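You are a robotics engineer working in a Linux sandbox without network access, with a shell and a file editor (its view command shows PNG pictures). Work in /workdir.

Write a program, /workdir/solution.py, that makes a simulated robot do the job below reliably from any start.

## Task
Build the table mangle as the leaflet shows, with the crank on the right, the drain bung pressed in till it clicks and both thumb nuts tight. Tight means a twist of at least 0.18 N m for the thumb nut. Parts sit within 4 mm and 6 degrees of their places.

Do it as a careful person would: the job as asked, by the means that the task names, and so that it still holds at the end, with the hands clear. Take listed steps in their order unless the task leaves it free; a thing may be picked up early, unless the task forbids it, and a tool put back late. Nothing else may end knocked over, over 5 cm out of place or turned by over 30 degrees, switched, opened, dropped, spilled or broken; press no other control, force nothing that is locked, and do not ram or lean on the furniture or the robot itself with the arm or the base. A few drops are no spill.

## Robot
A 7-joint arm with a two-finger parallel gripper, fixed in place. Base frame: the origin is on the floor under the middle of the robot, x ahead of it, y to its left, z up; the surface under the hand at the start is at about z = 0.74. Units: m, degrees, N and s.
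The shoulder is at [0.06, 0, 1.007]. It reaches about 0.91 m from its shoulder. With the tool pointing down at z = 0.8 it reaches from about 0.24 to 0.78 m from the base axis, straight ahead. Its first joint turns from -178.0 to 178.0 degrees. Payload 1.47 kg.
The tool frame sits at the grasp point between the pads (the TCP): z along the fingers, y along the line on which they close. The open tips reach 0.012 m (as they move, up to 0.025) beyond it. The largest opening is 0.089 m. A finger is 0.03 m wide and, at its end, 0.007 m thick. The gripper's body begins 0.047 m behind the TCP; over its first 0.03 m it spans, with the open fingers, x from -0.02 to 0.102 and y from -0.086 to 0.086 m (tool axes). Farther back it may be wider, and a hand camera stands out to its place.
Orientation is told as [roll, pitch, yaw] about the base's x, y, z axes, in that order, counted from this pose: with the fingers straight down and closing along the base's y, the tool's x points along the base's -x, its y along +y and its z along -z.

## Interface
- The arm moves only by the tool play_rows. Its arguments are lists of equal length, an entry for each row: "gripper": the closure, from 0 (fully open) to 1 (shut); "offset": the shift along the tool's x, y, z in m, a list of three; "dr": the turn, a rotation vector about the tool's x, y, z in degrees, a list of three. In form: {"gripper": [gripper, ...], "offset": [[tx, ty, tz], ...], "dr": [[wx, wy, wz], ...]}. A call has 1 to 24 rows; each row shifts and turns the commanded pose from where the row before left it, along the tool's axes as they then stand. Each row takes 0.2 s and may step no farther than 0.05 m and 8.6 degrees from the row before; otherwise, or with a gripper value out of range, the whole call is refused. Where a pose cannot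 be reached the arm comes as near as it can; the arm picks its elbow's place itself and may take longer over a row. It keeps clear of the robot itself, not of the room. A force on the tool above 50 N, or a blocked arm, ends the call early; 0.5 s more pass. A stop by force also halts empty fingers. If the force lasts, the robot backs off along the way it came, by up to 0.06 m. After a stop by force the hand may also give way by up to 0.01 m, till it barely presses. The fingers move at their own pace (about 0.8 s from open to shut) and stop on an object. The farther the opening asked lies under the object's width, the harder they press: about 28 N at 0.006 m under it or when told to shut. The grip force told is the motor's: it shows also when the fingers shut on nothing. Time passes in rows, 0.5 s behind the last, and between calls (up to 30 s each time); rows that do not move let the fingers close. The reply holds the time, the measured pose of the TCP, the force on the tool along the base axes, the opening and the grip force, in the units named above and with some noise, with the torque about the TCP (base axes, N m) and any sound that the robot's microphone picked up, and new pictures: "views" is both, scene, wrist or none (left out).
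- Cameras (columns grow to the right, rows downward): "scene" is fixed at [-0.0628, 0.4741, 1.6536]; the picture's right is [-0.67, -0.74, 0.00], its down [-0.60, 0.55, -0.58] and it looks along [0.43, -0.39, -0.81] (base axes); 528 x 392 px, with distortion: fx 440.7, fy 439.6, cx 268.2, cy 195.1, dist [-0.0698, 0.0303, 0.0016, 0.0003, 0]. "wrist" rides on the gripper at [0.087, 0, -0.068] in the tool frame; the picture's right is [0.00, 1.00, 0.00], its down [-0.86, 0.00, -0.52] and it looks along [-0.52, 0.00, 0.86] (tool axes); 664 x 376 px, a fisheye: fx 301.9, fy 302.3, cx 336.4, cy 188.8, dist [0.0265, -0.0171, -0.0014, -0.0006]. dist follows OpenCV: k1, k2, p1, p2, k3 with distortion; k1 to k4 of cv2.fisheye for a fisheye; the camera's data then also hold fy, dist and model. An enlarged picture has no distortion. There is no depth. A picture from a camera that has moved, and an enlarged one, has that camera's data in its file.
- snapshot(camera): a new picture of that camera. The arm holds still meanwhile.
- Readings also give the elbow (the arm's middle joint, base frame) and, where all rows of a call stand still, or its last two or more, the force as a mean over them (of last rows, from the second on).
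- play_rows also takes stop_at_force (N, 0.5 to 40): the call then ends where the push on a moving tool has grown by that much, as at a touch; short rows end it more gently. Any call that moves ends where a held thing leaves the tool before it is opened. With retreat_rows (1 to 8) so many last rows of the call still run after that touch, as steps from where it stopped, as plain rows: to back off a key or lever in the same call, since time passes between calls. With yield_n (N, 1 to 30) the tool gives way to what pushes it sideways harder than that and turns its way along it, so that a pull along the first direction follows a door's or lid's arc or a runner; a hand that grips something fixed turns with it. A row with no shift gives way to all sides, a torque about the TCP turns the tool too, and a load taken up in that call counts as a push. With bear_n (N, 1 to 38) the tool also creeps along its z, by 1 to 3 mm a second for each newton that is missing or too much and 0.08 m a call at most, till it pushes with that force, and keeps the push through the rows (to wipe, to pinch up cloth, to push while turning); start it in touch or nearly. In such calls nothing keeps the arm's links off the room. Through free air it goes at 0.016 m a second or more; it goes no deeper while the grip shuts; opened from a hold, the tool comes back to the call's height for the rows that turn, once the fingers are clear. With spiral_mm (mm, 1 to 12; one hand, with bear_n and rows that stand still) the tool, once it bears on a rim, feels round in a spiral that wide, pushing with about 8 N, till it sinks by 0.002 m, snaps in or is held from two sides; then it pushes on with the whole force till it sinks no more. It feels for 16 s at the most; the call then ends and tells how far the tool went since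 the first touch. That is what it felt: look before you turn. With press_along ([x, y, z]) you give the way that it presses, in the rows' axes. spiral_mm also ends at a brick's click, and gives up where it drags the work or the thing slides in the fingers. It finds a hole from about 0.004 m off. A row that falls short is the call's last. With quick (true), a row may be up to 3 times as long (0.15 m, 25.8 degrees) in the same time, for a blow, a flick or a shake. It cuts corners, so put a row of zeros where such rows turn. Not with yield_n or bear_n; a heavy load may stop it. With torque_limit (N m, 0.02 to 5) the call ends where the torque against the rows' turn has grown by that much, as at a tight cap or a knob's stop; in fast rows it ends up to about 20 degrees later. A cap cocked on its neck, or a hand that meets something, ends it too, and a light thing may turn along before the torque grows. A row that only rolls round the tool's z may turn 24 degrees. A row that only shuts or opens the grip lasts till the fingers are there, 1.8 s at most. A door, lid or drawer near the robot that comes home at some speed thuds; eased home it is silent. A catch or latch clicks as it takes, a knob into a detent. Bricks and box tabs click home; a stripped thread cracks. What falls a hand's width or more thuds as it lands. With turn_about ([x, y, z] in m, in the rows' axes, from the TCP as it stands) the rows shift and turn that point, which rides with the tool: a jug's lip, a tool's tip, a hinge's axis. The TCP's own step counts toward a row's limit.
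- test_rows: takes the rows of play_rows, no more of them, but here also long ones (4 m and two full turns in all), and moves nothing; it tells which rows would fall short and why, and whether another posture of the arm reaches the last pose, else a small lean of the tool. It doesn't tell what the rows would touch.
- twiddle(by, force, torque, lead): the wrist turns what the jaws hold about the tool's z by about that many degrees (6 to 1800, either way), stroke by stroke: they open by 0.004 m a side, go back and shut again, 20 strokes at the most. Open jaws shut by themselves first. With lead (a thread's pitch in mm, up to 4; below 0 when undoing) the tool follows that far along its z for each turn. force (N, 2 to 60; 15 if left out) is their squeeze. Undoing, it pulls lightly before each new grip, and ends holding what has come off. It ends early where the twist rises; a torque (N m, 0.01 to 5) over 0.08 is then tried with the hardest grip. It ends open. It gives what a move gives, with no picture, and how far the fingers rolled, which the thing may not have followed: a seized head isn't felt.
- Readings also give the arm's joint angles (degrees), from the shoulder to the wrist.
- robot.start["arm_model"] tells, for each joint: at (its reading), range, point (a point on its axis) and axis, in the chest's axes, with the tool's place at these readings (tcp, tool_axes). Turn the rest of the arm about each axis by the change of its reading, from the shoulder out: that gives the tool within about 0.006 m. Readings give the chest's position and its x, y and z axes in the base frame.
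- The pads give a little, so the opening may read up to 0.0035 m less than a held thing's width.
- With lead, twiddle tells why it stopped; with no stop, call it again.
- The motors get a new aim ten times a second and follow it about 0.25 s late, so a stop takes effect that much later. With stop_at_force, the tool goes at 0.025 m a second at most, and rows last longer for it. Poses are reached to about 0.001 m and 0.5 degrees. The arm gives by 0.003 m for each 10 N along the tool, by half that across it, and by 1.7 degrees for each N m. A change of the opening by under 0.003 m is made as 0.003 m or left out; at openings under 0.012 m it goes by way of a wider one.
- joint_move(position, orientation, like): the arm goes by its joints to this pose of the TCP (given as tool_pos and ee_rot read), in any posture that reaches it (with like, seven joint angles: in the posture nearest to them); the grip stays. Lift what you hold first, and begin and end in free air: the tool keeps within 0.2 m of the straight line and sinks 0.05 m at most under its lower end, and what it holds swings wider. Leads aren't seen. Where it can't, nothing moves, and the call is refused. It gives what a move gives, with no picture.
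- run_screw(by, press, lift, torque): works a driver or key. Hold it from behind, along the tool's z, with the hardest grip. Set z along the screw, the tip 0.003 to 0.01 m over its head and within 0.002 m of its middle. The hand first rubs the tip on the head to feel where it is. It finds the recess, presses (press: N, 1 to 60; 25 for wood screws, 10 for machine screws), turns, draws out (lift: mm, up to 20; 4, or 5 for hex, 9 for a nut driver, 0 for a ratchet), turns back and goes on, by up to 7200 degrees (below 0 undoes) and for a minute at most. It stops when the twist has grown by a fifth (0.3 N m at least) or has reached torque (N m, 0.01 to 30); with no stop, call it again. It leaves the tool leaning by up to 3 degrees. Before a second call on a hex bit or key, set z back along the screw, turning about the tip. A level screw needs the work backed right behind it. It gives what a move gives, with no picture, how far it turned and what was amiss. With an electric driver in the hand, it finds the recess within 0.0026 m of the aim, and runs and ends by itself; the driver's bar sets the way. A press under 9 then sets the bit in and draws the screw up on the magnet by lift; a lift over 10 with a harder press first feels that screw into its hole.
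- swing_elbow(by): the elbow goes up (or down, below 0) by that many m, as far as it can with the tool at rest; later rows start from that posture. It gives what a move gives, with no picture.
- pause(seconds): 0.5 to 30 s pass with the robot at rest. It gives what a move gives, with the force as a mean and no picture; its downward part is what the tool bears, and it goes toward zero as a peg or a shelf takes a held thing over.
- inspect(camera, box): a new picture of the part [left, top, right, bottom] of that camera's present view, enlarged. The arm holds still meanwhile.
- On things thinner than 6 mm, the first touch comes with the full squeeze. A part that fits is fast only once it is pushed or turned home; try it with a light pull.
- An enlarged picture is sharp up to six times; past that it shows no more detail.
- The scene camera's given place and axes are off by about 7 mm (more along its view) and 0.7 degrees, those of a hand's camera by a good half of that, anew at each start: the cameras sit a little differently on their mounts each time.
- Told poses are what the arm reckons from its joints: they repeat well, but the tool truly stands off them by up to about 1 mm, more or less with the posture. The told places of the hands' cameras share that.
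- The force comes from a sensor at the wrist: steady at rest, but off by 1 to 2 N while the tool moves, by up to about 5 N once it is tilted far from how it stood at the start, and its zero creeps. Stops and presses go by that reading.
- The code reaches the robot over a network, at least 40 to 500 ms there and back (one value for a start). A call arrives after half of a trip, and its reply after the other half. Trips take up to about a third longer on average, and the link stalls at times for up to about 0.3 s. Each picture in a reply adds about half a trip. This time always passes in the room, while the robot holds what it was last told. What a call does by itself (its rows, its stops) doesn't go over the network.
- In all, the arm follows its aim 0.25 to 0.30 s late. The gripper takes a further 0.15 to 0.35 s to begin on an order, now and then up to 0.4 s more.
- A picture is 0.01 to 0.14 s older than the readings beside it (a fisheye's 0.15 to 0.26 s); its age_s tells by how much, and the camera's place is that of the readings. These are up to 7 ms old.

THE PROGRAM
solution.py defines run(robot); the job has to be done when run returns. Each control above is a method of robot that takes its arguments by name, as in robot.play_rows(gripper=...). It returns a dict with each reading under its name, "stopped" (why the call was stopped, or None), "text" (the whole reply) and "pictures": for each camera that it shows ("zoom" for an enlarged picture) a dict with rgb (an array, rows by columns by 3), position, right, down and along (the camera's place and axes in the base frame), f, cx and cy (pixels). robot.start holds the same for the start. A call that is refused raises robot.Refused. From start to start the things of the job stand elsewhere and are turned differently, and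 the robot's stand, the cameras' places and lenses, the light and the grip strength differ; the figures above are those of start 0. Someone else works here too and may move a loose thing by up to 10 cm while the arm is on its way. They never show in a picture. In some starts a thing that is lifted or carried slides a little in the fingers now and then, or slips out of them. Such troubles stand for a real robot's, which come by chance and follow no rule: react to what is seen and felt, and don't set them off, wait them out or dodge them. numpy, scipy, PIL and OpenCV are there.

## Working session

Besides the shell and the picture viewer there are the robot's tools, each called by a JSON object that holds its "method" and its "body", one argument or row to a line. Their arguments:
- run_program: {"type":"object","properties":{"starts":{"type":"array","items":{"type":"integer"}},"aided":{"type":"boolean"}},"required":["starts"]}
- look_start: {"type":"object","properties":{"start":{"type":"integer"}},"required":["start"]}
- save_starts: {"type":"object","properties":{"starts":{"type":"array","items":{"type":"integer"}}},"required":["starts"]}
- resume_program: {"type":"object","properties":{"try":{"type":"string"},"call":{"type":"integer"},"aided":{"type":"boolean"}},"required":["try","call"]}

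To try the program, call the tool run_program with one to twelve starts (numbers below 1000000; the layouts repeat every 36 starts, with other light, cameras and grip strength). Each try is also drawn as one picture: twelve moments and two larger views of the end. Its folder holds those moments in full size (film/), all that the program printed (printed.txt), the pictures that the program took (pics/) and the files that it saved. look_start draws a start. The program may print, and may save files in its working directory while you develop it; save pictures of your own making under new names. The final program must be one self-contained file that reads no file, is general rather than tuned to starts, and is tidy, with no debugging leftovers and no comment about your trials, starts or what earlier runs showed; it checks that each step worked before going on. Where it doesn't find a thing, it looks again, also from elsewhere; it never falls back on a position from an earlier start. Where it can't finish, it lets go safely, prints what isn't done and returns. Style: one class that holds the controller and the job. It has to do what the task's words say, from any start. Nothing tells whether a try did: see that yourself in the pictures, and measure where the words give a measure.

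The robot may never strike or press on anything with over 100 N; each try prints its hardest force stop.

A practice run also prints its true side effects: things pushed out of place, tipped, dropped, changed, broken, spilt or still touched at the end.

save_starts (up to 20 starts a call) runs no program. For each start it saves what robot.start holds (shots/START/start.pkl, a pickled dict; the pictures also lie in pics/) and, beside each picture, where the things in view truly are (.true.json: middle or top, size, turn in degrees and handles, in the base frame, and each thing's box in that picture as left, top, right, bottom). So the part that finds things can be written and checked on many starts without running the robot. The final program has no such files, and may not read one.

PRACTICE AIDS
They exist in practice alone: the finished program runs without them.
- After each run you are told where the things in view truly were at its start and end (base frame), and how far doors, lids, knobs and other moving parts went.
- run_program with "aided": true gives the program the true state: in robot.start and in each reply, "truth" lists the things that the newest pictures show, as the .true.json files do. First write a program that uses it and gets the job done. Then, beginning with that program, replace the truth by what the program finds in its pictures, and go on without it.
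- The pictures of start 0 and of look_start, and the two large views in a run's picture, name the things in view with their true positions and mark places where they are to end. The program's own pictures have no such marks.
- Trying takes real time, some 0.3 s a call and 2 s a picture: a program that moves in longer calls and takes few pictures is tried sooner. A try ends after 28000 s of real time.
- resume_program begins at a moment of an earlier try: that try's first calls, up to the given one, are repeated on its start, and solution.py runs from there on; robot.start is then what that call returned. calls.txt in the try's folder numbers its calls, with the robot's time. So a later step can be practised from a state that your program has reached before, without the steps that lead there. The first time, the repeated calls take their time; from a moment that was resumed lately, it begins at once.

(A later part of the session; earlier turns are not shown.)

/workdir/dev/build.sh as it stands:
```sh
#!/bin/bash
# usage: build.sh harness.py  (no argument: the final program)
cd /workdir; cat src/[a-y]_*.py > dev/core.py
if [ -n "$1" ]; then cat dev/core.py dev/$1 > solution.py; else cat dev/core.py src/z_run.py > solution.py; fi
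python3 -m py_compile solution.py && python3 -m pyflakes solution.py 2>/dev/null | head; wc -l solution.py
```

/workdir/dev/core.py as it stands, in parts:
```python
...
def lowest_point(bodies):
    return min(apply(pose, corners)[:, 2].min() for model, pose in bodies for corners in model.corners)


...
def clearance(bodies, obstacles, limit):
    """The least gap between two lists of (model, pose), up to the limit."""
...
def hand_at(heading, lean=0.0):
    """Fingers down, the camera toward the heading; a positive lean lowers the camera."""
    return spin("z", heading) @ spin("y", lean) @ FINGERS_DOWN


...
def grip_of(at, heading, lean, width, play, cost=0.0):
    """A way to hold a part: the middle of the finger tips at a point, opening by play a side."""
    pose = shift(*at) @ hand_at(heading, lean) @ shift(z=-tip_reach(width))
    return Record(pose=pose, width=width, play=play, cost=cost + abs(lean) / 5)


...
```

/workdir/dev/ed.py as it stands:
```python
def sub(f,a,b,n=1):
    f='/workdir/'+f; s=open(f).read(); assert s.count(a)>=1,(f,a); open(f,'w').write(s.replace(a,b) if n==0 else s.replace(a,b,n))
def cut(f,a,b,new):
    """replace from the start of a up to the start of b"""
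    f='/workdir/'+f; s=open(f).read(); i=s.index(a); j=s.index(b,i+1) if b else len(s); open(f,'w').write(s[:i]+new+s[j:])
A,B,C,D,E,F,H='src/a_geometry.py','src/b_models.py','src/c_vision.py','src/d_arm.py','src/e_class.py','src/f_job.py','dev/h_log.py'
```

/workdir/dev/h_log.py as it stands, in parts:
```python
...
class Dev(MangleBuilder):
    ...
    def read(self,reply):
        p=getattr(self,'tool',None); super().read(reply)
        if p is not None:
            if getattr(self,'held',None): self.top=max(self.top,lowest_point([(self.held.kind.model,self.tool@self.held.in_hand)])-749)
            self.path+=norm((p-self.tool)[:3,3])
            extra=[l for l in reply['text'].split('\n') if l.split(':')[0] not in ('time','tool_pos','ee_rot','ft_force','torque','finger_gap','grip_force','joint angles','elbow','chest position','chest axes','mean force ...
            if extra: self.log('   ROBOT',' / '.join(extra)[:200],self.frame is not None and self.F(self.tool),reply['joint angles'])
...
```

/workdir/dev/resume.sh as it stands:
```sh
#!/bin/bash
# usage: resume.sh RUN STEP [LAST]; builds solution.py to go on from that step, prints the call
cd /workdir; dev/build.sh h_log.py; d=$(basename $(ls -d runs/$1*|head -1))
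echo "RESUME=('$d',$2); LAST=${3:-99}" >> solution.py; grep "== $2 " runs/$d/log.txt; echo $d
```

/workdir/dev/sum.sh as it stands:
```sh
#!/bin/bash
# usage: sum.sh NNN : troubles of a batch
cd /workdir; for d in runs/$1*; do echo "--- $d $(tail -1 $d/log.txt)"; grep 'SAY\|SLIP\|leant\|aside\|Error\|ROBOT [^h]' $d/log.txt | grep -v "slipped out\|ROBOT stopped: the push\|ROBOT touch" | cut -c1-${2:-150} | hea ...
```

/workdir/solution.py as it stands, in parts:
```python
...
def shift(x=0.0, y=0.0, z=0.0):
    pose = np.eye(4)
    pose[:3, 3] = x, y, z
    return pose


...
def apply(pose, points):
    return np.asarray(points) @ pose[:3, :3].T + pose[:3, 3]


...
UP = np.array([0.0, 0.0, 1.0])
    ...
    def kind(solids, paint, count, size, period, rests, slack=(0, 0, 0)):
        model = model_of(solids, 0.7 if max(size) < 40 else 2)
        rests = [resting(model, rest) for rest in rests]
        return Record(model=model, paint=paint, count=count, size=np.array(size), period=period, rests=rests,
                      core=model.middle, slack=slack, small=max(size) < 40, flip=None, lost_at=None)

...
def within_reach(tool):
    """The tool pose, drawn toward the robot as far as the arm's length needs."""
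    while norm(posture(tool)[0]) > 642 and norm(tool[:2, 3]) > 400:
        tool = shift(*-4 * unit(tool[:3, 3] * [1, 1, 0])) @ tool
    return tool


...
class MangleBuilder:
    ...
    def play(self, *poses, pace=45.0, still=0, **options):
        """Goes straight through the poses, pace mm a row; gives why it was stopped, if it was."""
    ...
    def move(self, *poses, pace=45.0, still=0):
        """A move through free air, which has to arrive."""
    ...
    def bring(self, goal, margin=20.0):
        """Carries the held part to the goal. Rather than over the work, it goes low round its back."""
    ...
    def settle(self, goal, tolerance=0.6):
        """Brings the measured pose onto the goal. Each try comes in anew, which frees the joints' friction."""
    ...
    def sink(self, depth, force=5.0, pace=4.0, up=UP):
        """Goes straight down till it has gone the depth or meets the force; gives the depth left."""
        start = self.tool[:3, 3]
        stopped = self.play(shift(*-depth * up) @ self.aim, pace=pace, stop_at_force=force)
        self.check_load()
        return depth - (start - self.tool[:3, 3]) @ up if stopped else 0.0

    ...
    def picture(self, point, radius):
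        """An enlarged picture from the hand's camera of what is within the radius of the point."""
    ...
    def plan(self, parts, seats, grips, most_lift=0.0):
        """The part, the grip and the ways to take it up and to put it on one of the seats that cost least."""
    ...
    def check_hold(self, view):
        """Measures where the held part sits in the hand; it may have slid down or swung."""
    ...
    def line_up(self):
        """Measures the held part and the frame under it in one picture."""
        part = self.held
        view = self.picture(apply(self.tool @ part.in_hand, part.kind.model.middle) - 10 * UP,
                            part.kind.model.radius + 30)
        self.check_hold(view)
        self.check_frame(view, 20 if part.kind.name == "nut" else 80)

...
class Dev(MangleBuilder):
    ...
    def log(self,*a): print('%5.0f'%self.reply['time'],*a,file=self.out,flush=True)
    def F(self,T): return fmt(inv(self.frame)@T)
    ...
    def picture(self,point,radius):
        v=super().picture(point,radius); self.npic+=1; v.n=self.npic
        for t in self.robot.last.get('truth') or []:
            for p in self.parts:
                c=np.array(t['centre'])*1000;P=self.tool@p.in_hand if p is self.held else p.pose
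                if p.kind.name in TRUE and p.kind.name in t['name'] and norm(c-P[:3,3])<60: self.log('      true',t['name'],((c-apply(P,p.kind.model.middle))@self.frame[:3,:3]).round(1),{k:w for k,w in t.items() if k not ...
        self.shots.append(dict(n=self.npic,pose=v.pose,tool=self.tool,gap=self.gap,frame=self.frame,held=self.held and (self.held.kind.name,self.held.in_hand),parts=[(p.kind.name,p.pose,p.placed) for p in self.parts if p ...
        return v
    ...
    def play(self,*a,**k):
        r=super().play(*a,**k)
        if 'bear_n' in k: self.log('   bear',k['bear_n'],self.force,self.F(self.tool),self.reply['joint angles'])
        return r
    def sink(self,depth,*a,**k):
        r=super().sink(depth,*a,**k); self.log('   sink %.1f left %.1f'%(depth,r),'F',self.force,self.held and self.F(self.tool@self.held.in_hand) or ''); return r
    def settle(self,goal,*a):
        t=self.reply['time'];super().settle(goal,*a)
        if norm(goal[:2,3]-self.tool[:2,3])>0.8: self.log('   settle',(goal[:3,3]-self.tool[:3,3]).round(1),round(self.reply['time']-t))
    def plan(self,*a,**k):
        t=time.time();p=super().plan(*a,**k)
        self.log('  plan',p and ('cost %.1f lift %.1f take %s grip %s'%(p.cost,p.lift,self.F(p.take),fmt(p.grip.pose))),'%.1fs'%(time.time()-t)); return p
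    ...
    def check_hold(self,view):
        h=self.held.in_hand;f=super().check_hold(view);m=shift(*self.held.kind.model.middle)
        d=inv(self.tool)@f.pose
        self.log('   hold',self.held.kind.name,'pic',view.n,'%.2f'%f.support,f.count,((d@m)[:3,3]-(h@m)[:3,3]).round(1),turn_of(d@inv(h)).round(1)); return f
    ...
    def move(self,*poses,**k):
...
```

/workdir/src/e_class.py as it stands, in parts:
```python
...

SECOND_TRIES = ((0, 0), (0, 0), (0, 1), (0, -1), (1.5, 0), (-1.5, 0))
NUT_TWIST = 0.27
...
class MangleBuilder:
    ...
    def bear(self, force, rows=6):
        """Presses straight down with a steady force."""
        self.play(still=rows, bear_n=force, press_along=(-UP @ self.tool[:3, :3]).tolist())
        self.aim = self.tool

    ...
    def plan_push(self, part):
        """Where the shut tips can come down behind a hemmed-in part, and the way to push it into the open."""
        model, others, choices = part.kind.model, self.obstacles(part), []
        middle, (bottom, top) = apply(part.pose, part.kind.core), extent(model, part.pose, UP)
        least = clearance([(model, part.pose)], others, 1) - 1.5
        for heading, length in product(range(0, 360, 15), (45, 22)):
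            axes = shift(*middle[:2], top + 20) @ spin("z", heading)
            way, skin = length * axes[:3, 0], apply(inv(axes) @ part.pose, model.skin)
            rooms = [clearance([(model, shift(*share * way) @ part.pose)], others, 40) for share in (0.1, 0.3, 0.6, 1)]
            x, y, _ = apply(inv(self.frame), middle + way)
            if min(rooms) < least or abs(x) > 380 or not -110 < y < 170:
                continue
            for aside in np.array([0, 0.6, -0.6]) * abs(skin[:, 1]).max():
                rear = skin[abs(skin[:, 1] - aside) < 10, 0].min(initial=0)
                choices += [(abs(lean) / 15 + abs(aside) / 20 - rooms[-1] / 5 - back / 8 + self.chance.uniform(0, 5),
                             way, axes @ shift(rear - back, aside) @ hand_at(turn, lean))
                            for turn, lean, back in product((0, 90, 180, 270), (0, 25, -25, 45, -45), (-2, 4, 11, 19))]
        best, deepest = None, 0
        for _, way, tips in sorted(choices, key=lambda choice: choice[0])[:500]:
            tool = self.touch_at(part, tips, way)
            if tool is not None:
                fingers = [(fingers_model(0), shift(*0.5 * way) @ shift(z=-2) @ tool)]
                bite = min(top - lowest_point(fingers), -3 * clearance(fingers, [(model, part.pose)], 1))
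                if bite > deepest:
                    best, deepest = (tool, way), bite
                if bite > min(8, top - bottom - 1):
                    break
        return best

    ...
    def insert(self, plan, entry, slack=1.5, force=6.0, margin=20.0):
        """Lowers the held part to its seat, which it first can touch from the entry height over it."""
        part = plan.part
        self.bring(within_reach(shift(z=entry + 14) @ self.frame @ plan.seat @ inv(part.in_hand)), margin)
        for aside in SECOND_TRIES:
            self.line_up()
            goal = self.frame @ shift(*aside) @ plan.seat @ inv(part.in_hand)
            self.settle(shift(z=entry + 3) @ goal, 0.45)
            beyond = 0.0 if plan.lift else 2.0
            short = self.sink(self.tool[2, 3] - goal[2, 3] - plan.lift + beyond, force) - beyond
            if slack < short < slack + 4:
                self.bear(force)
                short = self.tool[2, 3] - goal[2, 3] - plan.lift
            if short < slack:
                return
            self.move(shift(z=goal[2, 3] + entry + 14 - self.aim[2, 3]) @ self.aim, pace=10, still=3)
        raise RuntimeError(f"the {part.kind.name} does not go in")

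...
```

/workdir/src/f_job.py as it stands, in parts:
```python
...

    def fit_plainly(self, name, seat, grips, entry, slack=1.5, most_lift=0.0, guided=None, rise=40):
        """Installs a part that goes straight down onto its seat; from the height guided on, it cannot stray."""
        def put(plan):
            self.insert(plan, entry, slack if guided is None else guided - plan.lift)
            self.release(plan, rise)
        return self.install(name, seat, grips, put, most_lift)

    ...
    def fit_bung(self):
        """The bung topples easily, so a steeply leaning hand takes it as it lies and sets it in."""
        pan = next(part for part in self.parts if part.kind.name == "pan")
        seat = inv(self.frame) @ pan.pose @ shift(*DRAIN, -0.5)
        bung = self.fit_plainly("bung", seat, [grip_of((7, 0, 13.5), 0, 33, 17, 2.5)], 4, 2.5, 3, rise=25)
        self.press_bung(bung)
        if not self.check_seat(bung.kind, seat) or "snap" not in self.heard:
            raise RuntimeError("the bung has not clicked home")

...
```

```bash
cd /workdir; dev/resume.sh 034_start39 1 2; cat >> solution.py <<'EOF'
def insert(self,plan,entry,slack=1.5,force=6.0,margin=20.0):
    part=plan.part
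    self.bring(within_reach(shift(z=entry + 14) @ self.frame @ plan.seat @ inv(part.in_hand)), margin)
    self.line_up()
    def at(a): return self.frame @ shift(*a) @ plan.seat @ inv(part.in_hand)
    for a in [(0,0),(1,0),(-1,0),(0,1),(0,-1),(2,0),(-2,0),(0,2),(0,-2),(3,0),(-3,0),(0,3),(0,-3)]:
        self.settle(shift(z=7)@at(a),0.3)
        self.sink(self.tool[2,3]-at(a)[2,3]-1,6,pace=2)
        self.play(still=3); self.log('AT',a,self.F(self.tool@part.in_hand),self.force.round(1))
        self.move(shift(z=9)@at(a),pace=10)
    for a in [(3,0),(0,3),(-3,0),(0,-3),(0,0)]:
        self.move(shift(z=18)@at((0,0)),pace=10,still=3); self.check_hold(self.picture(apply(self.tool @ part.in_hand, part.kind.model.middle),40))
        self.settle(shift(z=7)@at(a),0.3)
        self.sink(self.tool[2,3]-at(a)[2,3]-1,4,pace=2)
        self.play(still=6,bear_n=8,spiral_mm=4,press_along=(-UP @ self.tool[:3, :3]).tolist()); self.aim=self.tool
        self.log('SPIRAL',a,self.F(self.tool@part.in_hand),self.force.round(1),self.reply['stopped'],'snap' in self.heard)
        if 'snap' in self.heard: break
Dev.insert=insert
EOF
```

```text
2127 solution.py
  202 == 1 fit_bung () call 84 real 213
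034_start39
```

{"method": "resume_program", "body": {
  "try": "034_start39",
  "call": 84
}}

```text
start 39: the program ran to its end; ended at 854 s after 327 calls; force stops 1, the hardest at 50 N; side effects: none; picture: runs/036_start39/film.png
truly, at the start (base frame, m): drip pan middle [0.035, 0.481, 0.759], turned 128.0 degrees; crank roller middle [0.418, 0.104, 0.771], turned 45.0 degrees; plain roller middle [0.141, 0.566, 0.776], turned 45.0 degrees; bronze bearing middle [0.502, 0.338, 0.762], turned -51.0 degrees; pressure block middle [0.527, 0.145, 0.765], turned -45.0 degrees; pressure spring middle [0.502, 0.25, 0.76], turned -3.0 degrees; bronze bearing middle [0.566, 0.11, 0.762], turned -66.0 degrees; pressure block middle [0.599, 0.148, 0.765], turned 41.0 degrees; pressure spring middle [0.542, 0.074, 0.76], turned -47.0 degrees; top bar middle [0.229, 0.598, 0.763], turned 138.0 degrees; splash guard middle [0.605, 0.265, 0.779], turned -45.0 degrees; thumb nut middle [0.581, 0.233, 0.757], turned 13.0 degrees; thumb nut middle [0.634, 0.189, 0.757], turned -34.0 degrees; drain bung middle [0.104, 0.345, 0.757], turned 91.0 degrees; mangle frame middle [0.307, 0.349, 0.846], turned -45.0 degrees
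truly, at the end (base frame, m): drip pan middle [0.304, 0.348, 0.773], turned -45.0 degrees; crank roller middle [0.418, 0.104, 0.77], turned 45.0 degrees; plain roller middle [0.141, 0.566, 0.776], turned -135.0 degrees; bronze bearing middle [0.502, 0.338, 0.762], turned -51.0 degrees; pressure block middle [0.527, 0.145, 0.765], turned -45.0 degrees; pressure spring middle [0.502, 0.25, 0.76], turned -3.0 degrees; bronze bearing middle [0.566, 0.11, 0.762], turned -66.0 degrees; pressure block middle [0.599, 0.148, 0.765], turned 41.0 degrees; pressure spring middle [0.542, 0.074, 0.76], turned -47.0 degrees; top bar middle [0.229, 0.598, 0.763], turned 138.0 degrees; splash guard middle [0.605, 0.265, 0.779], turned -45.0 degrees; thumb nut middle [0.581, 0.234, 0.757], turned 13.0 degrees; thumb nut middle [0.634, 0.189, 0.757], turned -34.0 degrees; drain bung middle [0.323, 0.29, 0.776], turned 66.0 degrees; mangle frame middle [0.307, 0.349, 0.846], turned -45.0 degrees; mangle board middle [0.318, 0.361, 0.751], turned -45.0 degrees
The mangle is built.
```

```bash
cd /workdir; grep -v "sink\|match" runs/036_start39/log.txt | sed -n '/hold bung pic 1[01]/,$p' | cut -c1-330
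```

```text
  296    hold bung pic 11 0.83 215 [ 0.1 -0.2  0.1] [-0. -0.  0.]
  296    frame 0.99 89 [0.4 -0.9 -0.2 | 0.0 0.0 -0.0]
  304 AT (0, 0) [54.3 -27.0 15.4 | -0.2 0.2 120.5] [ 0.5 -0.6  4.1]
  311 AT (1, 0) [55.5 -27.5 15.2 | -0.1 0.1 120.0] [0.1 0.  4.2]
  318 AT (-1, 0) [53.7 -27.6 15.3 | -0.1 0.1 120.0] [ 0.2 -0.5  3.5]
  328    settle [ 0.5 -0.9  0.3] 9
  331 AT (0, 1) [54.4 -26.6 15.5 | -0.0 -0.0 120.1] [ 0.6 -0.1  3. ]
  340 AT (0, -1) [54.7 -28.6 15.7 | -0.0 -0.0 120.6] [0.6 0.3 0.8]
  347 AT (2, 0) [56.4 -27.9 17.6 | -0.0 -0.0 120.1] [-0.   0.   0.6]
  356 AT (-2, 0) [52.6 -27.7 17.8 | -0.0 -0.0 120.2] [ 0.8 -0.2  0.9]
  365 AT (0, 2) [54.8 -25.8 17.5 | -0.0 -0.0 120.2] [0.2 0.1 1. ]
  378 AT (0, -2) [55.2 -29.1 15.5 | -0.2 0.1 120.7] [ 0.3 -0.1  3.7]
  391 AT (3, 0) [57.3 -28.0 17.3 | -0.1 0.1 120.1] [0.5 0.2 0.5]
  403 AT (-3, 0) [52.4 -27.0 17.6 | -0.0 -0.0 120.6] [0.4 0.1 0.8]
  411 AT (0, 3) [54.9 -25.0 17.4 | -0.0 -0.0 120.1] [0.2 0.2 0.8]
  418 AT (0, -3) [54.9 -30.0 15.3 | 0.0 -0.2 120.5] [2.2 1.9 3.3]
  420    hold bung pic 12 0.80 215 [-0.1 -0.  -0.1] [-0.  0.  0.]
  449    ROBOT the tool went since the first touch: [-0.0003, 0.0009, -0.0036] [46.9 -9.2 48.4 | 74.0 129.9 -22.3] [53.3, 27.1, 1.6, 110.4, -12.4, 74.6, -14.1]
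  449    bear 8 [0.61 1.04 8.48] [46.9 -9.2 48.4 | 74.0 129.9 -22.3] [53.3, 27.1, 1.6, 110.4, -12.4, 74.6, -14.1]
  449 SPIRAL (3, 0) [57.3 -27.3 13.9 | -0.3 0.2 120.6] [0.6 1.  8.5] None False
  450 SAY Trouble: the arm fell short. pic 12 call 219
  456    hold bung pic 13 0.64 211 [-2.3 -0.3  1.5] [ 0. -0. -0.]
  463    carried 176.1 s 637 mm top 31
  492   FORGET bung [-72.9 121.5 8.0 | -118.5 -17.0 -118.5] pic 16 merit 0.75 firm 0.79
  504   ends pic 18 [-71.2 121.9 8.7 | -118.0 -17.8 -118.0]
  504   plan cost 19.2 lift 2.2 take [-71.2 121.9 8.7 | -118.0 -17.8 -118.0] grip [20.6 0.0 34.5 | 172.6 0.0 -51.1] 0.3s
  524   picked pic 19 merit 0.76 firm 0.77 moved [-0.1 -0.6 0.7 | -0.4 -0.0 -0.0] gap 16.8 F [ 0.1 -0.2  0.6] grip 16.4
  530    hold bung pic 20 0.84 213 [ 0.1 -0.4  0.2] [-0. -0.  0.]
  530    frame 0.97 89 [0.3 -0.4 -0.3 | 0.0 0.0 0.0]
  542 AT (0, 0) [55.4 -26.7 15.8 | -0.0 0.2 120.5] [-0.2 -0.4  5.1]
  554 AT (1, 0) [55.3 -27.2 15.8 | -0.0 0.2 120.5] [ 0.2 -0.8  4. ]
  565 AT (-1, 0) [53.9 -27.0 15.8 | -0.0 0.2 120.4] [-0.2 -1.   5.4]
  578 AT (0, 1) [54.0 -27.0 15.6 | -0.0 0.2 120.4] [-0.4 -0.5  5.5]
  590 AT (0, -1) [55.0 -29.0 18.1 | -0.1 0.1 120.2] [0.1 0.1 1.3]
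  603 AT (2, 0) [56.9 -27.6 18.0 | -0.0 -0.0 120.2] [-0.2 -0.2  1. ]
  616 AT (-2, 0) [52.6 -27.2 15.9 | -0.0 -0.0 120.1] [-0.3 -0.6  4. ]
  625 AT (0, 2) [54.6 -25.5 18.0 | 0.0 -0.2 120.2] [0.  0.1 0.9]
  636 AT (0, -2) [54.4 -29.4 18.1 | 0.0 -0.2 120.2] [-0.  -0.1  1.4]
  648 AT (3, 0) [57.5 -27.4 18.0 | -0.5 0.0 120.1] [-0.2 -0.1  1. ]
  655 AT (-3, 0) [51.8 -27.2 15.8 | -0.0 -0.0 120.0] [-0.4 -0.6  6. ]
  668 AT (0, 3) [54.5 -24.4 17.8 | 0.2 -0.1 120.3] [-0.2  0.   1.3]
  677 AT (0, -3) [54.3 -30.7 18.0 | 0.2 -0.1 120.3] [-0.1  0.4  1. ]
  680    hold bung pic 21 0.85 215 [-0.1  0.  -0.1] [-0. -0.  0.]
  706    ROBOT the tool went since the first touch: [-0.0044, 0.0021, -0.0049] [42.7 -10.7 47.5 | 75.9 128.3 -23.0] [56.5, 27.6, -1.7, 109.8, -10.2, 75.1, -13.6]
  706    bear 8 [-0.89  0.98  8.63] [42.7 -10.7 47.5 | 75.9 128.3 -23.0] [56.5, 27.6, -1.7, 109.8, -10.2, 75.1, -13.6]
  706 SPIRAL (3, 0) [52.8 -29.7 13.2 | -0.8 0.3 118.8] [-0.9  1.   8.6] None False
  708    hold bung pic 22 0.72 206 [-1.2 -0.2 -1.8] [-0. -0.  0.]
  736    ROBOT the tool went since the first touch: [-0.0058, -0.0022, -0.0024] [41.6 -11.6 47.4 | 73.2 130.8 -21.3] [55.3, 26.3, 0.3, 111.8, -12.1, 73.2, -14.4]
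  736    bear 8 [ 0.05 -0.01  8.69] [41.6 -11.6 47.4 | 73.2 130.8 -21.3] [55.3, 26.3, 0.3, 111.8, -12.1, 73.2, -14.4]
  736 SPIRAL (0, 3) [52.1 -29.6 14.9 | 0.2 -0.5 121.5] [ 0.  -0.   8.7] None False
  738    hold bung pic 23 0.78 202 [-1.1 -0.1 -1.6] [-0.  0.  0.]
  766    ROBOT the tool went since the first touch: [0.0002, 0.0015, -0.0007] [40.5 -7.7 47.6 | 71.4 130.4 -21.4] [54.5, 27.7, 1.8, 109.8, -13.4, 74.9, -14.4]
  766    bear 8 [ 0.82 -0.51  8.51] [40.5 -7.7 47.6 | 71.4 130.4 -21.4] [54.5, 27.7, 1.8, 109.8, -13.4, 74.9, -14.4]
  766 SPIRAL (-3, 0) [51.7 -26.0 17.4 | -1.0 0.0 122.7] [ 0.8 -0.5  8.5] None False
  768    hold bung pic 24 0.76 202 [-0.1 -0.  -0.1] [-0.  0.  0.]
  796    ROBOT the tool went since the first touch: [-0.0001, 0.0042, -0.0008] [41.3 -7.9 47.5 | 72.8 130.9 -21.4] [52.8, 26.9, 3.1, 110.8, -13.3, 73.9, -13.8]
  796    bear 8 [ 0.09 -0.04  8.52] [41.3 -7.9 47.5 | 72.8 130.9 -21.4] [52.8, 26.9, 3.1, 110.8, -13.3, 73.9, -13.8]
  796 SPIRAL (0, -3) [51.9 -26.0 17.1 | 0.2 -0.4 121.9] [ 0.1 -0.   8.5] None False
  798    hold bung pic 25 0.78 201 [-0.1 -0.1 -0.2] [-0.  0.  0.]
  808    ROBOT the tool went since the first touch: [-0.0018, 0.0003, -0.0003] / stopped in row 6: the force on the tool passed its limit at 50 N (the readings are from after the stop); the commanded pose is now the [42.8 -10.4 47.8 | 74.6 129.8 -22.7] [52.0, 27.1, 3.3, 110.5, -12.5, 74.6, -13.3]
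  808    bear 8 [-0.55 -0.45  8.62] [42.8 -10.4 47.8 | 74.6 129.8 -22.7] [52.0, 27.1, 3.3, 110.5, -12.5, 74.6, -13.3]
  808 SPIRAL (0, 0) [52.7 -29.2 17.7 | 0.1 0.3 120.1] [-0.6 -0.4  8.6] stopped in row 6: the force on the tool passed its limit at 50 N (the readings are from after the stop); the commanded pose is now the measured one False
  808    carried 284.6 s 565 mm top 31
  815    frame 0.65 782 [-0.7 -0.0 0.1 | 0.0 0.0 0.0]
  815   seat bung pic 26 merit 1.05 sup 0.85 n 214 off 4.4 [52.7 -31.6 13.3 | -0.0 -0.0 0.5]
  837    bear 15 [-2.17 -2.29 13.72] [47.9 -21.1 65.3 | 53.5 171.7 0.4] [42.5, 1.6, 6.1, 143.7, -0.8, 34.4, -51.4]
  840    ROBOT heard: snap [47.6 -20.3 64.5 | 53.6 171.6 0.4] [42.5, 2.0, 6.1, 143.5, -0.9, 34.4, -51.2]
  840    bear 25 [-3.94 -5.81 24.37] [47.6 -20.3 64.5 | 53.6 171.6 0.4] [42.5, 2.0, 6.1, 143.5, -0.9, 34.4, -51.2]
  846    frame 0.80 581 [-0.3 1.1 0.1 | 0.0 0.0 -0.0]
  846   seat bung pic 27 merit 1.08 sup 0.81 n 233 off 1.4 [53.4 -28.3 12.9 | -0.2 -0.0 -0.3]
  846 SAY The mangle is built. pic 27 call 407
  854 mem 340 cpu 21
```

```bash
cd /workdir; for f in runs/0[23]*/log.txt; do awk -v f=$f '/== /{s=$4} /sink/{p=$0} /bear 6/{print substr(f,6,11), s, substr(p,1,70), "->", $0}' $f; done | cut -c1-190 | tail -40; dev/sum.sh 033 130 6
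```

```text
033_start43 fit_pan    84    sink 33.3 left 4.0 F [0.6 0.  0.2] [0.2 0.1 15.3 | 0.1 0.1 0. ->    86    bear 6.0 [-2.02  0.16  4.03] [26.2 -0.1 32.5 | 0.1 180.0 0.5] [-0.9, 7.7, 1.5, 143.4, -
033_start43 fit_pan    97    sink 33.1 left 3.6 F [ 0.3 -0.2 -0.2] [-0.1 0.1 14.9 | 0.3 -0 ->    98    bear 6.0 [-1.26 -0.06  4.42] [25.7 -0.2 32.4 | -0.1 179.9 0.5] [-0.9, 7.7, 1.6, 143.5, 
033_start43 fit_pan   108    sink 33.2 left 4.0 F [ 0.7 -0.4  0. ] [-0.8 1.2 15.2 | 0.0 -0 ->   110    bear 6.0 [-1.97  0.    4.16] [25.1 1.0 32.4 | 0.1 180.0 0.5] [-1.0, 7.9, 1.7, 143.2, -0
033_start43 fit_pan   121    sink 33.3 left 4.1 F [-0.1 -0.3  0.3] [0.0 -0.3 15.2 | -0.1 - ->   122    bear 6.0 [-1.87  0.1   3.9 ] [25.9 -0.6 32.4 | 0.1 180.0 0.3] [-1.2, 7.6, 1.8, 143.5, -
033_start43 fit_pan   132    sink 32.7 left 7.3 F [ 0.2 -0.2 -0.1] [1.9 0.5 18.4 | 0.2 -0. ->   134    bear 6.0 [-1.16 -0.85  4.05] [27.8 0.7 35.5 | 0.2 179.8 0.2] [-1.1, 7.4, 1.5, 143.0, -0
033_start43 fit_pan   144    sink 32.8 left 4.0 F [ 0.5 -0.1  0. ] [-1.3 0.5 15.2 | 0.4 -0 ->   146    bear 6.0 [-1.23 -0.03  4.57] [24.7 0.2 32.6 | -0.4 -179.7 -0.5] [-1.2, 7.8, 1.8, 143.4,
033_start43 fit_block   840    sink 52.6 left 22.5 F [ 0.3 -0.4  0. ] [105.0 -0.0 144.5 | 0. ->   842    bear 6.0 [-1.12  0.88  1.48] [104.8 0.7 176.5 | 126.5 126.1 -2.5] [-47.3, -8.6, 35.7,
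034_start39 fit_bung  1006    sink 4.9 left 2.5 F [0.4 0.3 0.9] [54.5 -27.3 17.8 | -0.0 -0. ->  1008    bear 6.0 [-0.67 -1.13  6.46] [44.0 -8.8 52.6 | 74.5 129.7 -22.2] [60.1, 26.6, -5.6, 11
034_start39 fit_bung  1327    sink 4.5 left 2.6 F [1.3 0.5 1.1] [54.8 -27.5 17.9 | -0.1 0.1 ->  1329    bear 6.0 [ 0.31 -0.63  6.13] [45.2 -9.8 53.0 | 74.8 130.4 -22.2] [50.6, 26.0, 4.6, 111
034_start39 fit_bung  1338    sink 4.6 left 2.7 F [0.7 0.5 1.9] [54.3 -27.5 17.9 | 0.1 0.2  ->  1340    bear 6.0 [-0.14 -0.44  5.54] [44.5 -9.6 53.0 | 74.8 130.2 -22.3] [50.5, 26.2, 4.8, 110
034_start39 fit_bung  1347    sink 4.2 left 2.6 F [1.1 0.6 0.9] [53.7 -26.3 17.9 | 0.0 0.2  ->  1349    bear 6.0 [0.1  0.14 5.8 ] [44.0 -8.4 52.8 | 74.8 130.2 -22.3] [50.2, 26.4, 5.1, 110.5,
034_start40 fit_pan   103    sink 32.7 left 4.7 F [-0.8  0.5  0.1] [0.9 0.4 16.0 | -0.2 -0 ->   105    bear 6.0 [-1.37  0.33  3.93] [-27.3 0.3 40.0 | 179.3 0.1 10.7] [-15.7, 18.7, -25.3, 128
034_start40 fit_nut  1497    sink 9.9 left 5.3 F [-0.9  0.1 -0.1] [-105.3 -20.3 193.3 | -0 ->  1499    bear 6.0 [-3.57  1.21  3.8 ] [-104.8 -20.2 218.0 | 179.9 0.0 -0.2] [2.6, -2.7, -35.4, 1
034_start44 fit_pan    91    sink 33.3 left 6.5 F [-0.2 -0.1 -1.3] [0.2 0.4 17.7 | -0.2 -0 ->    93    bear 6.0 [-1.67 -1.39  3.35] [26.3 1.2 32.2 | -0.6 179.7 -0.2] [29.3, 19.3, 3.3, 126.2,
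--- runs/033_start34  1184 mem 339 cpu 72
  112    ROBOT out of reach, approached as far as the arm can: row 9 (row 9: the arm would meet the robot's body; short by 0.002 m
  112 SAY Trouble: stopped in row 9: the arm was blocked (arm near the robot's body); the commanded pose is now the measured one. 
  576   move aside [175.2 -9.0 -0.4 | -2.9 2.0 109.3] -> [240.0 65.0 -0.9 | 0.0 -0.0 149.3] grip [-9.5 -5.5 31.9 | 46.6 -173.9 -0.
  827    ROBOT fingers rolled: 940.0 / strokes: 6 [-104.9 -20.6 213.5 | 175.3 -39.2 0.2] [50.2, 12.6, 29.1, 103.8, -6.6, 65.6, 151
  889    ROBOT fingers rolled: 900.0 / strokes: 6 [-105.5 -20.1 211.4 | 175.3 -39.7 0.1] [56.1, 12.1, 22.6, 104.1, -5.0, 64.9, 151
  926    ROBOT fingers rolled: 321.0 / strokes: 4 / stopped: the twist at the wrist rose to the torque asked for [-104.2 -19.6 209
--- runs/033_start35  1436 mem 339 cpu 70
  268    ROBOT stopped in row 2: the held thing left the tool; the commanded pose is now the measured one [179.7 24.0 70.9 | 116.2
  268   SLIP bearing after 1.6 s, 31 mm [179.6 15.0 31.8 | -0.0 0.2 0.1] call 113
  402   move aside [176.9 63.5 -1.1 | 0.0 0.0 -7.9] -> [240.0 -25.0 -0.9 | -0.0 0.0 52.1] grip [-0.0 -0.0 31.9 | -180.0 0.0 -0.0] 
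  890    ROBOT stopped in row 4: the held thing left the tool; the commanded pose is now the measured one [-145.7 108.6 191.0 | 17
  890   SLIP nut after 10.2 s, 581 mm [-145.4 108.5 162.5 | -0.2 -0.2 0.1] call 369
 1046    ROBOT fingers rolled: 960.0 / strokes: 6 [-104.6 -19.8 214.7 | 165.2 -68.8 0.5] [12.6, -2.6, 4.5, 120.3, 0.6, 63.3, 152.0
--- runs/033_start37  1478 mem 339 cpu 241
  101   move aside [-13.1 -146.1 8.1 | -95.1 48.1 95.1] -> [-47.1 126.4 8.5 | 124.0 6.9 -124.0] grip [-21.0 0.0 13.0 | 127.3 -0.0 
  284 SAY Trouble: the bearing is not where it was. pic 32 call 141
  365   move aside [159.1 55.8 -0.7 | 0.0 0.0 -11.7] -> [270.0 5.0 -0.9 | -0.0 0.0 8.3] grip [3.5 -0.0 31.7 | -179.6 -0.0 12.6] 3.
  675   SLIP spring after 3.6 s, 274 mm [127.4 19.4 224.3 | 0.2 -0.6 76.6] call 333
  758   move aside [244.9 -8.1 7.2 | -64.3 -72.4 -64.3] -> [229.1 35.6 7.7 | 125.6 -3.5 125.6] grip [21.0 -0.0 10.9 | -0.0 -90.0 -
  807   move aside [229.6 38.8 7.0 | 120.5 -13.5 120.5] -> [229.4 67.4 7.7 | 120.5 -13.5 120.5] grip [21.0 0.0 10.9 | 0.0 -90.0 0.
--- runs/033_start38   699 mem 339 cpu 56
  107   move aside [-31.4 -132.9 8.4 | -7.3 89.8 7.3] -> [-17.2 122.6 8.5 | -121.7 11.3 121.7] grip [-21.0 0.0 13.0 | 0.0 90.0 -0.
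  443 SAY Trouble: the plain roller is not where it was. pic 42 call 203
  492 SAY Trouble: the plain roller is not where it was. pic 51 call 225
  560    ROBOT stopped in row 7: the held thing left the tool; the commanded pose is now the measured one [26.1 56.0 242.8 | -0.1 
  560   SLIP plain roller after 8.7 s, 539 mm [0.2 56.0 237.4 | 0.4 -0.0 179.9] call 256
  625 SAY Trouble: the hand has no room to take the plain roller. pic 72 call 285
--- runs/033_start41   325 mem 339 cpu 25
  102   move aside [-88.5 -128.3 8.1 | -91.2 52.0 91.2] -> [-369.9 -123.5 8.5 | -31.8 85.9 31.8] grip [-21.0 0.0 13.0 | 127.3 -0.0
  158    ROBOT the forearm leant on something, up to 24 N / stopped in row 16: the arm was blocked; the commanded pose is now the 
  158 SAY Trouble: stopped in row 16: the arm was blocked; the commanded pose is now the measured one. pic 22 call 76
  159    ROBOT the forearm leant on something, up to 4 N [-345.7 -100.8 171.8 | 38.4 -122.8 24.7] [16.0, 68.5, 82.1, 104.7, -16.5,
  183    ROBOT the forearm leant on something, up to 48 N / stopped in row 18: the arm was blocked (forearm on something outside);
  183 SAY Trouble: stopped in row 18: the arm was blocked (forearm on something outside); the commanded pose is now the measured o
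--- runs/033_start43  1448 mem 339 cpu 71
  149 SAY Trouble: the pan does not go in. pic 17 call 80
  183 SAY Trouble: the pan is not where it was. pic 21 call 100
  275   move aside [-73.8 -116.8 7.9 | -92.7 50.4 92.7] -> [-230.5 -46.1 8.5 | 102.2 40.2 -102.2] grip [-20.8 0.0 13.0 | -69.3 69.
  358 SAY Trouble: the bung is not in its place. pic 45 call 196
  415   move aside [50.9 -30.6 25.2 | -58.4 -75.6 -58.4] -> [72.5 121.6 8.5 | -12.0 -89.4 -12.0] grip [24.6 -0.0 25.3 | -0.0 -132.
 1072    ROBOT fingers rolled: 950.0 / strokes: 6 [-105.5 -19.6 214.2 | 162.6 -76.9 -0.4] [-5.7, -13.3, 23.6, 130.5, 6.3, 61.8, 15
--- runs/033_start45  2098 mem 339 cpu 175
   97   move aside [-27.7 -127.5 8.0 | -7.9 89.7 7.9] -> [-295.6 -42.8 8.5 | 83.7 58.7 -83.7] grip [-21.0 0.0 13.0 | 127.3 -0.0 12
  257    ROBOT stopped in row 5: the held thing left the tool; the commanded pose is now the measured one [53.6 110.9 96.1 | -127.
  257   SLIP bearing after 5.9 s, 273 mm [53.7 110.8 55.0 | 0.3 -0.1 0.1] call 127
  330    ROBOT stopped in row 2: the held thing left the tool; the commanded pose is now the measured one [113.1 109.1 73.1 | -127
  330   SLIP bearing after 1.3 s, 30 mm [113.1 109.4 31.3 | 0.1 0.0 0.0] call 156
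  486    ROBOT stopped in row 2: the held thing left the tool; the commanded pose is now the measured one [251.4 -102.6 65.1 | 0.2
--- runs/033_start50  1278 mem 339 cpu 56
  706    ROBOT fingers rolled: 930.0 / strokes: 6 [-104.6 -20.9 215.2 | 173.2 -46.4 -0.6] [60.9, 20.0, 15.4, 92.3, -4.7, 68.6, 152
  768    ROBOT fingers rolled: 900.0 / strokes: 6 [-103.7 -20.9 212.1 | 173.1 -47.2 -0.7] [63.7, 19.7, 12.0, 93.0, -3.5, 67.9, 151
  805    ROBOT fingers rolled: 324.0 / strokes: 4 / stopped: the twist at the wrist rose to the torque asked for [-104.8 -20.5 211
  906    ROBOT fingers rolled: 960.0 / strokes: 6 [105.1 20.9 215.0 | -155.5 90.5 -0.4] [46.7, 14.2, 6.2, 99.7, -1.9, 66.4, 158.7]
  969    ROBOT fingers rolled: 900.0 / strokes: 6 [105.5 20.7 212.8 | 154.7 -90.5 -0.0] [45.6, 14.7, 7.0, 99.3, -1.4, 66.8, 158.4]
 1006    ROBOT fingers rolled: 316.0 / strokes: 4 / stopped: the twist at the wrist rose to the torque asked for [106.3 20.8 212.3
```

```bash
cd /workdir; cp -r src src_ctx10a; cat > /tmp/e.py <<'EOF'
exec(open('/workdir/dev/ed.py').read())
sub(E,"SECOND_TRIES = ((0, 0), (0, 0), (0, 1), (0, -1), (1.5, 0), (-1.5, 0))",
"SECOND_TRIES = ((0, 0), (0, 0), (0, 1.2), (0, -1.2), (1.5, 0), (-1.5, 0), (1.7, 2), (-1.7, -2), (-1.7, 2), (1.7, -2))")
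sub(E,"""            beyond = 0.0 if plan.lift else 2.0
            short = self.sink(self.tool[2, 3] - goal[2, 3] - plan.lift + beyond, force) - beyond
            if slack < short < slack + 4:
                self.bear(force)
                short = self.tool[2, 3] - goal[2, 3] - plan.lift
            if short < slack:
                return
""","""            self.sink(self.tool[2, 3] - goal[2, 3] - (plan.lift or -2), force)
            if slack < self.tool[2, 3] - goal[2, 3] < slack + 4:
                self.bear(force)
            if self.tool[2, 3] - goal[2, 3] < slack:
                return
""")
sub(E,'''        """Lowers the held part to its seat, which it first can touch from the entry height over it."""''',
'''        """Lowers the held part to within the slack of its seat, which it first can touch from the entry height."""''')
sub(F,"self.insert(plan, entry, slack if guided is None else guided - plan.lift)","self.insert(plan, entry, guided or plan.lift + 1.5)")
sub(F,"def fit_plainly(self, name, seat, grips, entry, slack=1.5, most_lift=0.0, guided=None, rise=40):","def fit_plainly(self, name, seat, grips, entry, most_lift=0.0, guided=None, rise=40):")
sub(F,"""[grip_of((7, 0, 13.5), 0, 33, 17, 2.5)], 4, 2.5, 3, rise=25)""","""[grip_of((7, 0, 13.5), 0, 33, 17, 2.5)], 4,
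                                most_lift=3, guided=3.7, rise=25)""")
sub(E,"""                             way, axes @ shift(rear - back, aside) @ hand_at(turn, lean))""","""                             gain, way, axes @ shift(rear - back, aside) @ hand_at(turn, lean))""")
sub(E,"""            for aside in np.array([0, 0.6, -0.6]) * abs(skin[:, 1]).max():""","""            gain = np.clip((rooms[-1] - least) / 15, 0.1, 1)
            for aside in np.array([0, 0.6, -0.6]) * abs(skin[:, 1]).max():""")
sub(E,"for _, way, tips in sorted(choices","for _, gain, way, tips in sorted(choices")
sub(E,"bite = min(top - lowest_point(fingers), -3 * clearance(fingers, [(model, part.pose)], 1))","bite = gain * min(top - lowest_point(fingers), -3 * clearance(fingers, [(model, part.pose)], 1))")
EOF
python3 /tmp/e.py; dev/build.sh h_log.py; grep -n "self.insert(" src/*; cat dev/t18.py; cat dev/falls.txt | wc -l; cat dev/t4.py
```

```text
2127 solution.py
src/f_job.py:6:            self.insert(plan, entry, guided or plan.lift + 1.5)
src/f_job.py:13:            self.insert(plan, 28, 2.5, margin=4)
src/f_job.py:60:            self.insert(plan, POST_TOP + 15 - height, 2.5)
src/f_job.py:125:            self.insert(plan, STUD_TOP - 190, 2)
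# regression of the search for fallen parts: t18.py [filter words]
exec(open('/workdir/dev/lab.py').read())
for l in open('/workdir/dev/falls.txt'):
    if not all(w in l for w in sys.argv[1:]): continue
    run,name,pics,lost,true=eval(l);V=shots(run);vs=[V[n] for n in pics];b=builder(vs[-1]);k=b.kinds[name];b.stands=[0]
    k.lost_at=apply(b.frame,np.array(lost,float));t=time.time();ms=[];m0=b.match
    def match(*a):
        f=m0(*a);ms.append((f.merit,apply(inv(b.frame)@f.pose,k.core)));return f
    b.match=match;n=len(b.parts);b.take_stock(vs,[k],True)
    got=[apply(inv(b.frame)@p.pose,k.core) for p in b.parts[n:]]
    print(run,name,'OK ' if got and norm(got[0]-true)<22 else 'BAD',[g.round().tolist() for g in got],' '.join('%.2f%s'%(m,'*'*int(norm(p-true)<22)) for m,p in ms),'%.0fs'%(time.time()-t),flush=True)
30
# offline detection test: t4.py GLOB...
exec(open('/workdir/dev/lab.py').read())
def load(d):
    if os.path.exists(d+'/survey.pkl'):
        S,V=survey(d);V=V[:9]if '011' in d else V[:8];return S['frame'],V[-8:]
    V=shots(os.path.basename(d));C=inv(V[6].tool)@V[6].pose
    for i in range(1,6): V[i].pose=V[i].tool@C
    return V[6].s['frame'],[V[i] for i in range(1,9)]
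class Spy(MangleBuilder):
    def match(s,kind,*a):
        f=super().match(kind,*a);s.finds.append((kind,f));return f
def test(d):
    n=int(d.split('start')[1]);F,V=load(d)
    class R: start=pickle.load(open(f'/workdir/shots/{n%36}/start.pkl','rb'))
    b=Spy(R);b.finds=[];b.frame=F;t=time.time();b.take_stock(V,list(b.kinds.values()));tr=truth(n);line=[]
    for kind,f in b.finds:
        c=apply(f.pose,kind.model.middle);e=min([norm(x['c']-c) for x in tr if x['name']==kind.name] or [99])
        if e<8 and f.merit<0.7 or e>=8 and f.merit>0.3: line.append(f"{'' if e<8 else '!'}{kind.name[:3]} {f.merit:.2f}"+(f" e{e:.0f}" if 2.5<e<30 else ''))
    return f"{n} {time.time()-t:.0f}s missing {[k.name for k in b.kinds.values() if b.missing(k)]} "+' '.join(line)
if __name__=='__main__':
    for r in multiprocessing.Pool(2).imap(test,[d for g in sys.argv[1:] for d in sorted(glob.glob('/workdir/runs/'+g))]): print(r,flush=True)
```

```bash
cd /workdir; export OMP_NUM_THREADS=1 OPENBLAS_NUM_THREADS=1; (timeout 560 python3 dev/t18.py > /tmp/t18.txt 2>&1 &) ; timeout 560 python3 dev/t4.py '033*' '034*' 2>&1 | cut -c1-200; sleep 100; cat /tmp/t18.txt | cut -c1-200
```

```text
34 9s missing [] cra 0.69 pan 0.59 blo 0.67 blo 0.60 spr 0.65
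35 9s missing [] cra 0.66 pla 0.66 pan 0.57 blo 0.55 blo 0.54
37 16s missing [] cra 0.65 pla 0.70 blo 0.58 blo 0.61 bun 0.45 !bun 0.32 spr 0.64
38 10s missing [] cra 0.68 pan 0.66 blo 0.59 blo 0.57
41 15s missing [] cra 0.67 pla 0.70 pan 0.68 blo 0.56 blo 0.53 bun 0.59 !bun 0.37
43 8s missing [] cra 0.69 pan 0.65 blo 0.63 blo 0.63 bun 0.65 spr 0.62
45 10s missing [] cra 0.68 pan 0.64 blo 0.45 blo 0.64 bun 0.69
50 11s missing [] cra 0.69 pan 0.56 pan 0.61 blo 0.56 blo 0.64
39 12s missing [] cra 0.68 blo 0.63 blo 0.57 bun 0.65
40 12s missing [] pan 0.66 blo 0.60 blo 0.52 bun 0.68 spr 0.68
41 10s missing [] cra 0.66 pla 0.68 pan 0.66 blo 0.56 blo 0.52 bun 0.60
42 10s missing [] cra 0.65 pla 0.64 pan 0.60 blo 0.56 blo 0.53 bun 0.66
44 11s missing [] pan 0.65 blo 0.60 blo 0.64
46 9s missing [] cra 0.68 pan 0.63 blo 0.69
47 11s missing [] pan 0.60 blo 0.63 blo 0.60
50 10s missing [] cra 0.70 pan 0.59 pan 0.61 blo 0.52 blo 0.62
029_start23 block OK  [[40.0, 100.0, 13.0]] 0.55* 0.19 0.18 0.15 0.09 0.14 0.20 0.09 -0.03 0.15 0.15 0.20 0.11 0.22 -0.01 0.26 129s
029_start23 nut OK  [[-55.0, 78.0, 10.0]] 0.94* 4s
031_start24 bearing OK  [[108.0, 111.0, 13.0]] 0.94* 8s
031_start24 crank roller OK  [[76.0, 103.0, 23.0]] 0.70* 4s
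031_start25 bung BAD [[-95.0, 108.0, 8.0]] 0.80 4s
031_start25 block OK  [[376.0, -14.0, 12.0]] 0.69* 8s
```

```bash
cd /workdir; pkill -f t18.py; export OMP_NUM_THREADS=1 OPENBLAS_NUM_THREADS=1; (nohup nice python3 dev/t18.py > /tmp/t18.txt 2>&1 &) ; dev/build.sh h_log.py
```

```text
2127 solution.py
```

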